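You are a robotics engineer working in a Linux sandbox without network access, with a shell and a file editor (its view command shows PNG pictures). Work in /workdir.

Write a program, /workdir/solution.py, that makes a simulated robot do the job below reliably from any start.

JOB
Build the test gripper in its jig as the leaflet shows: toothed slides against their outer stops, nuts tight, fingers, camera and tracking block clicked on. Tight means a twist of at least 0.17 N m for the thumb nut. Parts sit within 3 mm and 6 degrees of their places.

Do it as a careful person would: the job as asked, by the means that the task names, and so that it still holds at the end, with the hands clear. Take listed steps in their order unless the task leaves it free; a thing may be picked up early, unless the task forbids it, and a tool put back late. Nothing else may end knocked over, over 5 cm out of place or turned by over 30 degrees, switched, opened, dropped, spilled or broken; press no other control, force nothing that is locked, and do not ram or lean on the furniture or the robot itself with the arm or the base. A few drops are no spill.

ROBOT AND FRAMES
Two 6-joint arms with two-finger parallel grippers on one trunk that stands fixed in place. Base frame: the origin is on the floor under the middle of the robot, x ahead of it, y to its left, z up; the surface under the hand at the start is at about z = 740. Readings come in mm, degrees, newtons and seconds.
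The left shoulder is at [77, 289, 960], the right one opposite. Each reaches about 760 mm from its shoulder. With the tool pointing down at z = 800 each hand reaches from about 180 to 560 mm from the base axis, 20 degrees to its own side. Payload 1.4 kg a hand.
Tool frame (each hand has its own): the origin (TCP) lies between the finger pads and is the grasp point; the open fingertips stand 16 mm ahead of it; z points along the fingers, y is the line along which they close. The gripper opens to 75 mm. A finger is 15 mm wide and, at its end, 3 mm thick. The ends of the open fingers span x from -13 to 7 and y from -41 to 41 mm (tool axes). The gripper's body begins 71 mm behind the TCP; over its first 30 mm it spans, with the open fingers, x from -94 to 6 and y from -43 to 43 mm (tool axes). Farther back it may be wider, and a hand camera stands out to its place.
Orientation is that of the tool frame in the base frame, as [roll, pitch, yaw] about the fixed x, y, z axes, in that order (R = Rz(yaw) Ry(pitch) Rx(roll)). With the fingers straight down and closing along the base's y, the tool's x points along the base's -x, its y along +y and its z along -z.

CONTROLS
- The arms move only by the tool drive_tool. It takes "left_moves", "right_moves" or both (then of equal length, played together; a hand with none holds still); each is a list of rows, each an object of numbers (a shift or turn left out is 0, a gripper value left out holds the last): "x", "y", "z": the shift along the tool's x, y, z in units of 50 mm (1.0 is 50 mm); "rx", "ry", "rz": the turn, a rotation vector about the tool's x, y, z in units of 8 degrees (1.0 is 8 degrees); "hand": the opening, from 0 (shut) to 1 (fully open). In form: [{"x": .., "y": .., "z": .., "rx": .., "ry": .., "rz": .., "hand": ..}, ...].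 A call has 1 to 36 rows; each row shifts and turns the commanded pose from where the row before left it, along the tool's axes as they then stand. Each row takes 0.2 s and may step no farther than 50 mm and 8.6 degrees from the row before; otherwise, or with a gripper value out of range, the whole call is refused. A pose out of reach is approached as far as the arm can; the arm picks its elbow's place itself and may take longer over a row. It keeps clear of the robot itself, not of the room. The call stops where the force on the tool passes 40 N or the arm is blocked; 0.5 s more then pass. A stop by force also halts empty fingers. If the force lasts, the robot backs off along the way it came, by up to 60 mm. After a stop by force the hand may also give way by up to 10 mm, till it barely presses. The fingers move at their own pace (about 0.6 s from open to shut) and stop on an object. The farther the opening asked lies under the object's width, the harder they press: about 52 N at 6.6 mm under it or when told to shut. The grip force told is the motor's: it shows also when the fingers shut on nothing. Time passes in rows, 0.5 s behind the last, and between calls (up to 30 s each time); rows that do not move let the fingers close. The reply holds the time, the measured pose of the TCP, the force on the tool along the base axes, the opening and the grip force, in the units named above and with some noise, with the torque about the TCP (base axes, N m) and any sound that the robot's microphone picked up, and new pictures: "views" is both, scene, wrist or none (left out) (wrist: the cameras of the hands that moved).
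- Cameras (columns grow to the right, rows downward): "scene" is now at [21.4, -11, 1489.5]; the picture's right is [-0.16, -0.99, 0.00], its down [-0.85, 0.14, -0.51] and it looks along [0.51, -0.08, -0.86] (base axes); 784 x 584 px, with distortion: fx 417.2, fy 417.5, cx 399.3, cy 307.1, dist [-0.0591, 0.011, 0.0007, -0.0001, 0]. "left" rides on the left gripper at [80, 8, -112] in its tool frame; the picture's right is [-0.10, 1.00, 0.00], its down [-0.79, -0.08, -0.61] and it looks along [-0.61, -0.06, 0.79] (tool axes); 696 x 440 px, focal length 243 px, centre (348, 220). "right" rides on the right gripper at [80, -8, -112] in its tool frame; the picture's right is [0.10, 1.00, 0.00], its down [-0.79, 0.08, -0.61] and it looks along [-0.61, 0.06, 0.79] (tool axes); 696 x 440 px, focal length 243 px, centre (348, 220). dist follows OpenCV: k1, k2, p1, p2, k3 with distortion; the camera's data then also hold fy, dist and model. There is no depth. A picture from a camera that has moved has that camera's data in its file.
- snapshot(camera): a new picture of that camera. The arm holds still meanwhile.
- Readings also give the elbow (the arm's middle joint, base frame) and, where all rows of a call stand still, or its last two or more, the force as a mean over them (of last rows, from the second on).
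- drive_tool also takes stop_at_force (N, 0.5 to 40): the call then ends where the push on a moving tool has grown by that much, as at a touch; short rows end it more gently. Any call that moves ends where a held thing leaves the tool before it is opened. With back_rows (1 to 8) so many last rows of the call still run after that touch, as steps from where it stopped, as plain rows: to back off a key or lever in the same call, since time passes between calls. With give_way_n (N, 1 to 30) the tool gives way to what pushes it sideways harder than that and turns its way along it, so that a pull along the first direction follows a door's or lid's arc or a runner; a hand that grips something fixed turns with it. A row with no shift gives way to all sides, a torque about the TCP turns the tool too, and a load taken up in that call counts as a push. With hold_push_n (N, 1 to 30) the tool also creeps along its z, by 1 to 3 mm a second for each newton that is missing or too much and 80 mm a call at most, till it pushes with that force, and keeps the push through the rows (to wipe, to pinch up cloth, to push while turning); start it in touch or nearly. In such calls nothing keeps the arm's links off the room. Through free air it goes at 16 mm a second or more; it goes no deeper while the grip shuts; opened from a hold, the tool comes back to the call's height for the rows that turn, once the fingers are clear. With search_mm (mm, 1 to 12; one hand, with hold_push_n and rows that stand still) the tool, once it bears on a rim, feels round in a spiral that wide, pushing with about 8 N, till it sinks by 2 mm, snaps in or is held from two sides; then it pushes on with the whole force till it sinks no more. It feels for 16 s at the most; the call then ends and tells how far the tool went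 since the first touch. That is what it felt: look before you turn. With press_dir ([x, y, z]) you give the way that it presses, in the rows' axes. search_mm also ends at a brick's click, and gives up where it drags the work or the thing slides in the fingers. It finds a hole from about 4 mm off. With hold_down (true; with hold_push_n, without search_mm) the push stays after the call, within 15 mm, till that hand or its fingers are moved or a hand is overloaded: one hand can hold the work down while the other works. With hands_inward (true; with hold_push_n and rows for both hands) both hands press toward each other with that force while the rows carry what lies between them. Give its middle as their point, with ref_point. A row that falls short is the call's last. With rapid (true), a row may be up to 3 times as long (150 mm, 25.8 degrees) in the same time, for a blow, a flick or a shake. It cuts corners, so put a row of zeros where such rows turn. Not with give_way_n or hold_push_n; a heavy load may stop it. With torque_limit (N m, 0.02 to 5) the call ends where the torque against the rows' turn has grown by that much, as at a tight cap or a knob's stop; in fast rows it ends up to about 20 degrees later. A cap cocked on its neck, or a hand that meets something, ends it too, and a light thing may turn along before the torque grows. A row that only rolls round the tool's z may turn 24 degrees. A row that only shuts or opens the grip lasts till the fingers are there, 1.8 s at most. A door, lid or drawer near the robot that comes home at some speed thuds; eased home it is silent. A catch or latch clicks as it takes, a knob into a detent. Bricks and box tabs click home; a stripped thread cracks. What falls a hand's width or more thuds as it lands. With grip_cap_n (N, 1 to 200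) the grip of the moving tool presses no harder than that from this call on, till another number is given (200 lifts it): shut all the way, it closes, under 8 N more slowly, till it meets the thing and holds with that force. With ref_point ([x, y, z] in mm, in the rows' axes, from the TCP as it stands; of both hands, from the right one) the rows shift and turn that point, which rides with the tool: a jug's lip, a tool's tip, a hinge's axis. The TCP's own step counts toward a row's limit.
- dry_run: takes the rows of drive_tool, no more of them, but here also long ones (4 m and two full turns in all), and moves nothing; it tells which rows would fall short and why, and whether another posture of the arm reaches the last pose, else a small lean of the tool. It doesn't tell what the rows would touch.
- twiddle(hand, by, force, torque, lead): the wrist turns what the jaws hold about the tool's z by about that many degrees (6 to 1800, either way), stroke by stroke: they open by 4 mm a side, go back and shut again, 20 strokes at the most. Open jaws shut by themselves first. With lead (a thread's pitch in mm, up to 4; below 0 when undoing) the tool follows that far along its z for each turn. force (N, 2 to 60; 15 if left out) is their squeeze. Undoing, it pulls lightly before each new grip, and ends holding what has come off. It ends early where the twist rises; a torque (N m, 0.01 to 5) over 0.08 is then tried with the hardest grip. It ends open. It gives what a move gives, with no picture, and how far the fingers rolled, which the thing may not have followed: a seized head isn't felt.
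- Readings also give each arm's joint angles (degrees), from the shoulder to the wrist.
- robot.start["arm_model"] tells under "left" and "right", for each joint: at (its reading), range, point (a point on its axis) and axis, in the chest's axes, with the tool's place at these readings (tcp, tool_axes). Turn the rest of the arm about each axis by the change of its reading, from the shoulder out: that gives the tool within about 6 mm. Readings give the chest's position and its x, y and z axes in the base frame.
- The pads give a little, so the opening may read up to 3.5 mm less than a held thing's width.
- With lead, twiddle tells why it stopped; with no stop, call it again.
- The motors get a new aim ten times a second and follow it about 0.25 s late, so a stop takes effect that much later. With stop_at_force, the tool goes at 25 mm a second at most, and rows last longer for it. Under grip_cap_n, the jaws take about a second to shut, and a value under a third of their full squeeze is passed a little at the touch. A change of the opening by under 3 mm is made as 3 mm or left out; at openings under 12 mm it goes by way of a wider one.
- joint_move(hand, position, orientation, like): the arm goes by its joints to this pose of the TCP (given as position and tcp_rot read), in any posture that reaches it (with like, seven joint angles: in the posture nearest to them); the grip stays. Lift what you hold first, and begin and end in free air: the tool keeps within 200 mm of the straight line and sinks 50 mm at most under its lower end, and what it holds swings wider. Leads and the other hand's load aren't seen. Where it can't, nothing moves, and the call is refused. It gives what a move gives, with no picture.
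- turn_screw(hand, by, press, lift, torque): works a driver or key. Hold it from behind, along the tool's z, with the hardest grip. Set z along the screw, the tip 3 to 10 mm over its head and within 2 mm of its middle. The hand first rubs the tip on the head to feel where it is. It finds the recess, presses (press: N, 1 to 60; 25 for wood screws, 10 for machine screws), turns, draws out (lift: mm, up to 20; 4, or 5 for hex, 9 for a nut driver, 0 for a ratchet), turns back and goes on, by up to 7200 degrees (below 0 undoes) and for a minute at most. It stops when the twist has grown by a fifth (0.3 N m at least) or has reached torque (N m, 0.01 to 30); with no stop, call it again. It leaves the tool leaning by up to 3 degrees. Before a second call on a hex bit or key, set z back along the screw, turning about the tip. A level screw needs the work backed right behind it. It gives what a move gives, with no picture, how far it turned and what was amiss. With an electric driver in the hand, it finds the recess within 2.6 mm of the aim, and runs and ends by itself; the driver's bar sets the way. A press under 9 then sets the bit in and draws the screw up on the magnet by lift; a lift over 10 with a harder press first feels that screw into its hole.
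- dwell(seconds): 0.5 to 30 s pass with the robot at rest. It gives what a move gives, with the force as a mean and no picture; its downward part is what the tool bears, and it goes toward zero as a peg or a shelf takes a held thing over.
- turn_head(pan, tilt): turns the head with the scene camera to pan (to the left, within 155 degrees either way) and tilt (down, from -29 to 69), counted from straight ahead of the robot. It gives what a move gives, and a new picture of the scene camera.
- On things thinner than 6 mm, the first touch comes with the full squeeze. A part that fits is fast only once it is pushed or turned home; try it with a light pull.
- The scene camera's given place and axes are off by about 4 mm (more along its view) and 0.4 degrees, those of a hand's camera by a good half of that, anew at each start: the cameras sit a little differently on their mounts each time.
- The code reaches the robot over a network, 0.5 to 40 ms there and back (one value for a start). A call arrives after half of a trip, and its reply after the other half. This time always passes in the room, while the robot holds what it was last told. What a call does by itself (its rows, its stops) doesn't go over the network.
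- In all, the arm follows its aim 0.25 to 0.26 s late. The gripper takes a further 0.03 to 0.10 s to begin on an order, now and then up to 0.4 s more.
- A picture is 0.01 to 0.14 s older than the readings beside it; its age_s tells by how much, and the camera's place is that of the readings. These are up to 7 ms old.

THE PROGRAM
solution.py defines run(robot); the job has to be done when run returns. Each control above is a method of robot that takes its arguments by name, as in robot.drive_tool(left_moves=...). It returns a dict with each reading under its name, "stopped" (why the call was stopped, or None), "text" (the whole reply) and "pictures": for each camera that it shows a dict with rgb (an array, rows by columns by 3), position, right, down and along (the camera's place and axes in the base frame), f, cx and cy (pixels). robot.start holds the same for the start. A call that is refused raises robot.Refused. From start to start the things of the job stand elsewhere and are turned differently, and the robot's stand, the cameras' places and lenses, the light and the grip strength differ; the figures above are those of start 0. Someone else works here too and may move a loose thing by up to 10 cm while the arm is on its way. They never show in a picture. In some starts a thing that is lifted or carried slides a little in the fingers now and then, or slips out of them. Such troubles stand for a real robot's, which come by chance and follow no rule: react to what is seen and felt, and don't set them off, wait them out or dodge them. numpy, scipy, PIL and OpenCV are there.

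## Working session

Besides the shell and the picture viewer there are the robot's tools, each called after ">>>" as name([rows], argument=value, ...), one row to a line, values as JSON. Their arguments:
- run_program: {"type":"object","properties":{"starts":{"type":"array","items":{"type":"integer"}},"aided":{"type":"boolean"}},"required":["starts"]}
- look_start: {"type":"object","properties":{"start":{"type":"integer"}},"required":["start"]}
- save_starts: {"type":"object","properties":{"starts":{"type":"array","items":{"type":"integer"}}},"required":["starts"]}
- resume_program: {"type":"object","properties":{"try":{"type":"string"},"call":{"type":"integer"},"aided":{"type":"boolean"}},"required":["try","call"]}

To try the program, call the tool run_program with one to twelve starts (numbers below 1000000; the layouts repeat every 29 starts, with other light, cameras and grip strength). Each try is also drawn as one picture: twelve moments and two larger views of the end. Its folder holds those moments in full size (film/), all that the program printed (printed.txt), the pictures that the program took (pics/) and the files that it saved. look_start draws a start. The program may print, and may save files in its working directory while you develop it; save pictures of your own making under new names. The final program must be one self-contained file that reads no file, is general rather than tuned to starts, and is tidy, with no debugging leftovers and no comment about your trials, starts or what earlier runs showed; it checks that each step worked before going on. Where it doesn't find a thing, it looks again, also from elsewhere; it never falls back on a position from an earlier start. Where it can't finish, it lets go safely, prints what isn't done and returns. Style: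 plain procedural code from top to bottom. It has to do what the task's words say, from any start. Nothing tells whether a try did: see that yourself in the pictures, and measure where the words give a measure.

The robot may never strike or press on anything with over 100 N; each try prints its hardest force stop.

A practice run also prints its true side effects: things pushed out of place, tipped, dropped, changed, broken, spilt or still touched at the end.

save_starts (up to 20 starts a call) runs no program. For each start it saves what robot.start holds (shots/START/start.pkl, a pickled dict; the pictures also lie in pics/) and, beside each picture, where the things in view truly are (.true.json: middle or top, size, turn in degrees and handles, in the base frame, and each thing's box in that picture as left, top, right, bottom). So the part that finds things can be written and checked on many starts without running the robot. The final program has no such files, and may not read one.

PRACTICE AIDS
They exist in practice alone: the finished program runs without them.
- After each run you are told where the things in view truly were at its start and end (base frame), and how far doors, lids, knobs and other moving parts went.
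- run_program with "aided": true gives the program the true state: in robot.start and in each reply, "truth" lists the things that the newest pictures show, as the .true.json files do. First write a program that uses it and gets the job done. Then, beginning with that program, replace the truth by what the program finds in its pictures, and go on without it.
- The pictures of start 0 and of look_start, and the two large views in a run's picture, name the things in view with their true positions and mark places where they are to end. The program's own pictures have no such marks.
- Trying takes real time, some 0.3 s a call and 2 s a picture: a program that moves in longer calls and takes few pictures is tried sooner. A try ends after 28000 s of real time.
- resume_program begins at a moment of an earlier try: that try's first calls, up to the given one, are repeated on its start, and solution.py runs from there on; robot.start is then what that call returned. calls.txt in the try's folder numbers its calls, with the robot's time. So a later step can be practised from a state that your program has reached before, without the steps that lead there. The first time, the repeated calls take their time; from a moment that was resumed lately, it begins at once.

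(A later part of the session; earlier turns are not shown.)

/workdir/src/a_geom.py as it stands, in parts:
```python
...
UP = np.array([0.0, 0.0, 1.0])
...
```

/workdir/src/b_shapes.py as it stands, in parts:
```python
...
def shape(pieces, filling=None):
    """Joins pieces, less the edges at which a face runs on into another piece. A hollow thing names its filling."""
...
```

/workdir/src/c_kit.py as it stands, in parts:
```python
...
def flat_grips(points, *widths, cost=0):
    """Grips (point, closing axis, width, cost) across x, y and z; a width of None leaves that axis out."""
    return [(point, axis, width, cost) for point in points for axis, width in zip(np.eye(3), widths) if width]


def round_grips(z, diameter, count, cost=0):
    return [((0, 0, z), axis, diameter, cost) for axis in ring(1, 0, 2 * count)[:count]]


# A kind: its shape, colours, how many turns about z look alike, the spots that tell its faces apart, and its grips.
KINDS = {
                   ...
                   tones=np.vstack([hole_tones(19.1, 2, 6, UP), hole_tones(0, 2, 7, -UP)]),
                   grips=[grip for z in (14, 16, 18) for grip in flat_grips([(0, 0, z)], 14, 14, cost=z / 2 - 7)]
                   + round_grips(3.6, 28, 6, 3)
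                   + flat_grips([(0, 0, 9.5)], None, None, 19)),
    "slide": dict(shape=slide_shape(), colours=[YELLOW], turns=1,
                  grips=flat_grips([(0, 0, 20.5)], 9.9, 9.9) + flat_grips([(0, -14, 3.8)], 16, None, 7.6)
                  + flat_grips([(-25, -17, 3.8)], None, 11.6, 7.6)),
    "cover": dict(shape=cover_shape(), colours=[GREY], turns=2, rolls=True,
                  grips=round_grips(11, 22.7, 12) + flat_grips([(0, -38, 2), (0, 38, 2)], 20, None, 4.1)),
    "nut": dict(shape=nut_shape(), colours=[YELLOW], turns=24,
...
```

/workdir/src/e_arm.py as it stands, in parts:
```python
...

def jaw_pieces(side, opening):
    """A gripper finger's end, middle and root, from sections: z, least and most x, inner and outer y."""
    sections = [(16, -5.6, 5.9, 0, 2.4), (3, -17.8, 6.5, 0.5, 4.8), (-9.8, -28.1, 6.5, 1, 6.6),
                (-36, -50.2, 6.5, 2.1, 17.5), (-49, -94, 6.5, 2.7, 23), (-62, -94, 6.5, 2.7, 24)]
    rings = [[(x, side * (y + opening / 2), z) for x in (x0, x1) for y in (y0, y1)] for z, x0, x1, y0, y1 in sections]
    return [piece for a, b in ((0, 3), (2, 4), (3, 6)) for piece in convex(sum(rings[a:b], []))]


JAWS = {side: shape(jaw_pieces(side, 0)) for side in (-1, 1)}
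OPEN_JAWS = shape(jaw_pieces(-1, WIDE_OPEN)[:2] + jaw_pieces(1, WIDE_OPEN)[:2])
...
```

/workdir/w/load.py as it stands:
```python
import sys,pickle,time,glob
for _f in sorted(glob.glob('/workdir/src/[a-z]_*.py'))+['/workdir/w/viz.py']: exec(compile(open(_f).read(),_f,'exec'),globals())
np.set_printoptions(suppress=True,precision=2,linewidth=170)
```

View /workdir/w/b.png

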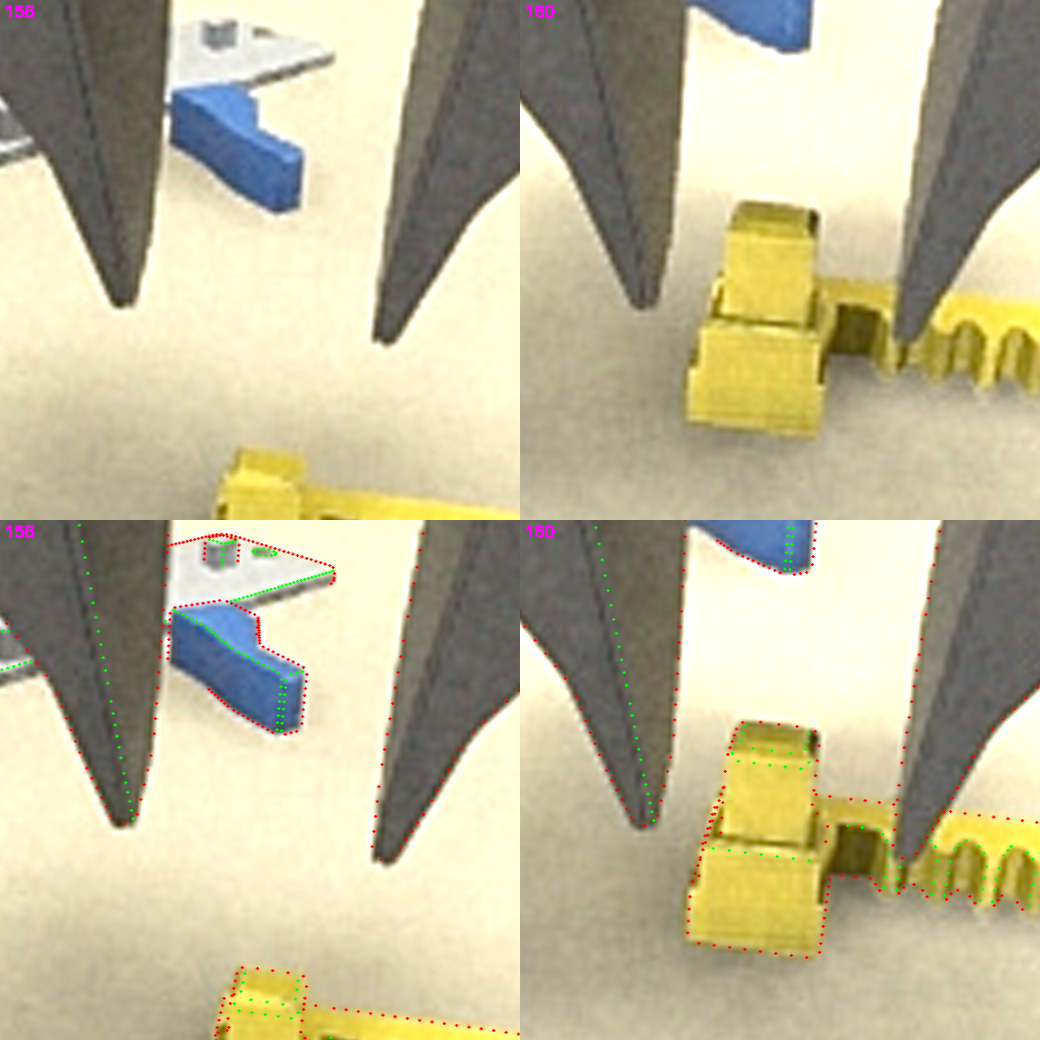

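```bash
cd /workdir && python3 - <<'EOF'
p='src/c_kit.py'; s=open(p).read()
s=s.replace("grips=[grip for z in (14, 16, 18) for grip in flat_grips([(0, 0, z)], 14, 14, cost=z / 2 - 7)]\n                   + round_grips(3.6, 28, 6, 3)","grips=and_higher(flat_grips([(0, 0, 14.5)], 14, 14)) + round_grips(3.6, 28, 6, 3)")
s=s.replace('''# A kind: its shape''','''def and_higher(grips):
    """The grips with copies higher up, which keep the corner of a leaning fingertip off what lies below."""
    return [(point + rise * UP, axis, width, cost + rise / 2) for point, axis, width, cost in grips for rise in (0, 2, 4)]


# A kind: its shape''')
s=s.replace("grips=flat_grips([(0, 0, 20.5)], 9.9, 9.9) +","grips=and_higher(flat_grips([(0, 0, 21)], 9.9, 9.9)) +")
s=s.replace("grips=round_grips(11, 22.7, 12) +","grips=and_higher(round_grips(11, 22.7, 6)) +")
open(p,'w').write(s)
p='src/e_arm.py'; s=open(p).read()
s=s.replace('''def jaw_pieces(side, opening):
    """A gripper finger's end, middle and root, from sections: z, least and most x, inner and outer y."""
    sections = [(16, -5.6, 5.9, 0, 2.4), (3,''','''def jaw_pieces(side, opening, spare=0.0):
    """A gripper finger's end, middle and root, from sections: z, least and most x, inner and outer y."""
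    sections = [(16 + spare, -5.6 - spare, 5.9 + spare, 0, 2.4 + spare), (3,''')
s=s.replace("shape(jaw_pieces(side, 0)) for","shape(jaw_pieces(side, 0, 0.8)) for")
open(p,'w').write(s)
EOF
./mk "d=restore(robot,'/workdir/runs/030_start0/ck_done3.pkl'); steps_from(4,7)"
```

```text
2198 solution.py
```

>>> resume_program(try="030_start0", call=155)

```text
start 0: the program ran to its end; ended at 384 s after 76 calls; force stops 0; side effects: none; picture: runs/031_start0/film.png
truly, at the start (base frame, mm): servo motor middle [341.0, -209.0, 766.0], turned 135.0 degrees; driver card middle [615.0, -264.0, 762.0], turned -90.0 degrees; guide deck middle [688.0, 214.0, 752.0], turned -138.0 degrees; brass pinion middle [502.0, 133.0, 749.0], turned -148.0 degrees; toothed slide middle [422.0, -191.0, 753.0], turned 32.0 degrees; toothed slide middle [359.0, -365.0, 753.0], turned -116.0 degrees; slotted cover middle [396.0, 163.0, 748.0], turned 18.0 degrees; rubber fingertip middle [346.0, -150.0, 749.0], turned -43.0 degrees; rubber fingertip middle [670.0, -91.0, 749.0], turned -125.0 degrees; thumb nut middle [460.0, -68.0, 748.0], turned -145.0 degrees; gripper finger middle [545.0, -303.0, 748.0], turned -102.0 degrees; thumb nut middle [387.0, -92.0, 748.0], turned 98.0 degrees; gripper finger middle [538.0, -441.0, 748.0], turned 98.0 degrees; wrist camera middle [475.0, -410.0, 752.0], turned 175.0 degrees; tracking block middle [491.0, 211.0, 752.0], turned 39.0 degrees; tennis ball middle [389.0, 310.0, 777.0], turned -92.0 degrees
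truly, at the end (base frame, mm): guide deck middle [545.0, -70.0, 786.0], turned -90.0 degrees; brass pinion middle [545.0, -70.0, 800.0], turned 179.0 degrees; toothed slide middle [553.0, -53.0, 804.0], turned 91.0 degrees; toothed slide middle [537.0, -87.0, 804.0], turned -90.0 degrees; slotted cover middle [545.0, -70.0, 807.0], turned -90.0 degrees; rubber fingertip middle [346.0, -150.0, 749.0], turned -43.0 degrees; rubber fingertip middle [670.0, -91.0, 749.0], turned -125.0 degrees; thumb nut middle [460.0, -68.0, 748.0], turned -145.0 degrees; gripper finger middle [545.0, -303.0, 748.0], turned -102.0 degrees; thumb nut middle [387.0, -92.0, 748.0], turned 98.0 degrees; gripper finger middle [538.0, -441.0, 748.0], turned 98.0 degrees; wrist camera middle [475.0, -410.0, 752.0], turned 175.0 degrees; tracking block middle [491.0, 211.0, 752.0], turned 39.0 degrees; gripper housing middle [545.0, -70.0, 779.0], turned -90.0 degrees; tennis ball middle [389.0, 310.0, 777.0], turned -92.0 degrees; gripper leaflet middle [880.0, -62.0, 873.0], turned -87.0 degrees
```

```bash
cd /workdir && ./o
```

```text
/workdir/runs/031_start0
[155 t0 r12] left slide plan right chain 1 cost 12.8 w 9.9 27.9 27.9 grip [ 0.  0. 25.] tcp [-0.    6.8  33.78] lean 30 q [ 32.  50.  70.  30. 104.  32.]
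[160 t288 r15]   at grasp: miss [ 0.69 -1.84 -0.16 -0.06 -0.29  0.13] lag [ 0.01 -0.31 -0.06 -0.06  0.29 -0.01]
[162 t291 r16]   at grasp: miss [0.84 0.6  0.51 0.26 0.01 0.12] lag [ 0.   -0.11 -0.35  0.19  0.24  0.15]
[163 t293 r17]   width 8.7 9.9 52.1
[165 t295 r18]   in hand True [ 0.07 -0.67  0.86  0.07 -0.24 -0.47] [0.2  0.46 0.42 0.59 0.41 0.54]
[165 t295 r18] CHECKPOINT held4 call 165
[170 t303 r23]   hover [0. 0.] [ 0.29  0.07  9.58 -0.16  0.06 -0.12] [-0.26 -0.15 -0.35  0.24 -0.33 -0.33]
[172 t304 r24]   dip [ 0.32 -1.04  6.86 -0.36  0.04 -0.08]
[174 t307 r27]   hover [0. 0.] [-0.65  0.7  11.79  0.01 -0.04 -0.  ] [-0.28 -0.31 -0.07  0.1  -0.3  -0.4 ]
[176 t310 r28]   hover [0. 0.] [-0.01 -0.87 14.1  -0.05 -0.17  0.11] [-0.31 -0.38 -0.25  0.27 -0.44 -0.44]
[178 t311 r30]   dip [ 0.47 -0.49  1.35  0.09 -0.13  0.15]
[179 t312 r30]   down [ 1.18 -0.34  0.17 -0.02 -0.09  0.12] [ 0.  -0.6  1.5]
[180 t312 r31]   eased [ 0.54 -0.6   0.11 -0.05 -0.12  0.12] [ 0.  -0.6  1.5]
[183 t316 r33]   seated? True [ 0.51 -0.71  0.1  -0.35  0.02 -0.07]
[183 t316 r33] CHECKPOINT done4 call 183
[183 t316 r33] right slide plan right chain 1 cost 10.3 w 9.9 27.9 27.9 grip [ 0.  0. 25.] tcp [ 2.7   0.   32.68] lean 30 q [  8.  54.  71.  46.  59. 102.]
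[188 t325 r37]   at grasp: miss [-0.46 -0.1  -1.28 -0.24  0.12 -0.01] lag [ 0.01 -0.13 -0.47  0.44  0.19 -0.2 ]
[190 t328 r38]   at grasp: miss [-0.66 -0.27 -0.08  0.06  0.06 -0.01] lag [-0.02 -0.04 -0.61  0.62  0.23 -0.3 ]
[191 t330 r38]   width 6.9 9.9 51.9
[193 t331 r40]    SLID slide [ 1.31 -0.23 -1.34 -0.9   0.67 -0.3 ] 0.6804951954157381 0.7626074894862535
[193 t331 r40]   in hand True [ 0.73 -0.23 -1.1  -0.86  0.62 -0.32] [0.32 0.33 1.24 1.2  1.   0.45]
[193 t331 r40] CHECKPOINT held5 call 193
[198 t340 r45]   hover [0. 0.] [-0.14  1.17 13.82  0.13  0.19 -0.  ] [ 0.06 -0.17 -0.57  0.49  0.31  0.08]
[200 t342 r46]   hover [0. 0.] [ 0.52  0.48 13.1   0.15 -0.01 -0.01] [ 0.02 -0.27 -0.51  0.39  0.28  0.07]
[202 t343 r48]   dip [-0.17 -0.11  1.32 -0.01 -0.17 -0.04]
[203 t345 r49]   down [-0.57  0.44  0.7   0.16  0.41 -0.03] [2.6 0.1 1.7]
[204 t345 r50]   eased [-0.87  0.23  1.02  0.13  0.43 -0.  ] [2.6 0.1 1.7]
[207 t348 r52]   seated? True [-0.64  0.38  0.38  0.11  0.03  0.07]
[207 t348 r52] CHECKPOINT done5 call 207
[207 t348 r53] cover plan right chain 1 cost 16.0 w 22.7 40.7 40.7 grip [ 0.  0. 15.] tcp [-3.4  -5.89 23.78] lean 30 q [ 30.  52.  65.  43. 115.  60.]
[212 t359 r57]   at grasp: miss [ 1.26 -0.72 -2.6  -0.12  0.14 -0.21] lag [-0.51 -0.4   0.3   0.27 -0.47 -0.64]
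[214 t362 r58]   at grasp: miss [-0.95  2.11  0.04 -0.06  0.04  0.11] lag [-0.36 -0.38  0.19  0.36 -0.42 -0.45]
[216 t365 r59]   at grasp: miss [-0.59  0.79 -1.02 -0.09 -0.09  0.12] lag [-0.33 -0.49  0.25  0.4  -0.45 -0.35]
[217 t367 r60]   width 21.9 22.7 51.8
[219 t368 r61]   in hand True [-0.3  -0.51 -1.39 -0.57  0.33 -0.13] [0.21 0.31 0.36 0.26 0.23 0.3 ]
[219 t368 r61] CHECKPOINT held6 call 219
[224 t377 r66]   hover [0. 0.] [ 0.1   0.77 20.25  0.24  0.09 -0.02] [-0.3   0.02 -0.62  0.48 -0.35 -0.36]
[226 t379 r68]   dip [-0.37 -0.06  8.92  0.18 -0.04 -0.02]
[227 t380 r69]   down [-0.37  0.17  2.19  0.33  0.01  0.05] [4.7 2.3 2.6]
[228 t380 r70]   eased [-0.41  0.09  1.83  0.24 -0.06  0.01] [4.7 2.3 2.6]
[231 t384 r72]   seated? True [-0.25  0.02  1.51 -0.12 -0.14 -0.01]
[231 t384 r72] Traceback (most recent call last):
  File "solution.py", line 2197, in run
    d=restore(robot,'/workdir/runs/030_start0/ck_done3.pkl'); steps_from(4,7)
                                                              ~~~~~~~~~~^^^^^
  File "solution.py", line 2182, in steps_from
    if not is_seated(thing,step): raise Trouble('not seated')
                                  ^^^^^^^^^^^^^^^^^^^^^^^^^^^
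<run_path>.Trouble: not seated
```

```bash
cd /workdir && python3 w/v.py 31 cover 60 228 231 && cp w/a.png w/b.png && python3 w/v.py 31 tcp 25 190 193 198
```

```text
(no output)
```

View /workdir/w/b.png

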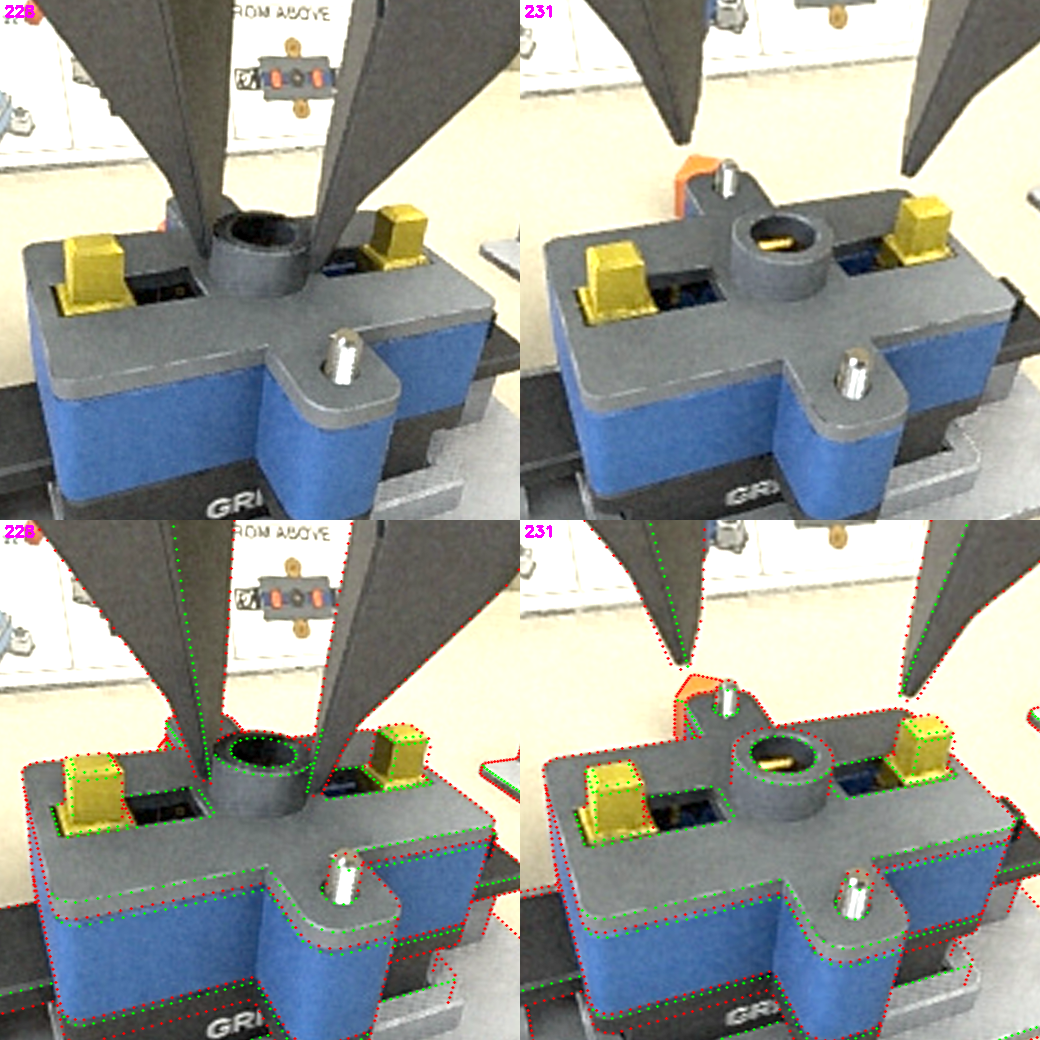

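```bash
cd /workdir && ls src x w && wc -l src/*.py
```

```text
src:
a_geom.py
b_shapes.py
c_kit.py
d_edges.py
e_arm.py
f_world.py
g_find.py
h_move.py
i_look.py
j_plan.py
k_work.py
zz_dev.py

w:
C1.pkl
S1.pkl
V3.pkl
a.png
b.png
dev.py
g1.py
g2.py
g3.py
g4.py
h1.py
h2.py
h3.py
k1.py
k2.py
k3.py
k4.py
k5.py
l1.py
l2.py
load.py
mfit.py
ov0.png
ov1.png
ov2.png
ov3.png
ov4.png
p1.py
p2.py
p3.py
p4.py
p5.py
r.py
s1.py
t1.py
t2.py
t3.py
t4.py
t5.py
t6.py
t7.py
t8.py
tools.py
tp.py
tq.py
v.py
viz.py

x:
1.py
2.py
3.py
4.py
5.py
6.py
7.py
8.py
main.py
tmp.py
   150 src/a_geom.py
   202 src/b_shapes.py
   236 src/c_kit.py
   187 src/d_edges.py
   100 src/e_arm.py
   262 src/f_world.py
   208 src/g_find.py
   129 src/h_move.py
   241 src/i_look.py
   142 src/j_plan.py
   260 src/k_work.py
    58 src/zz_dev.py
  2175 total
```

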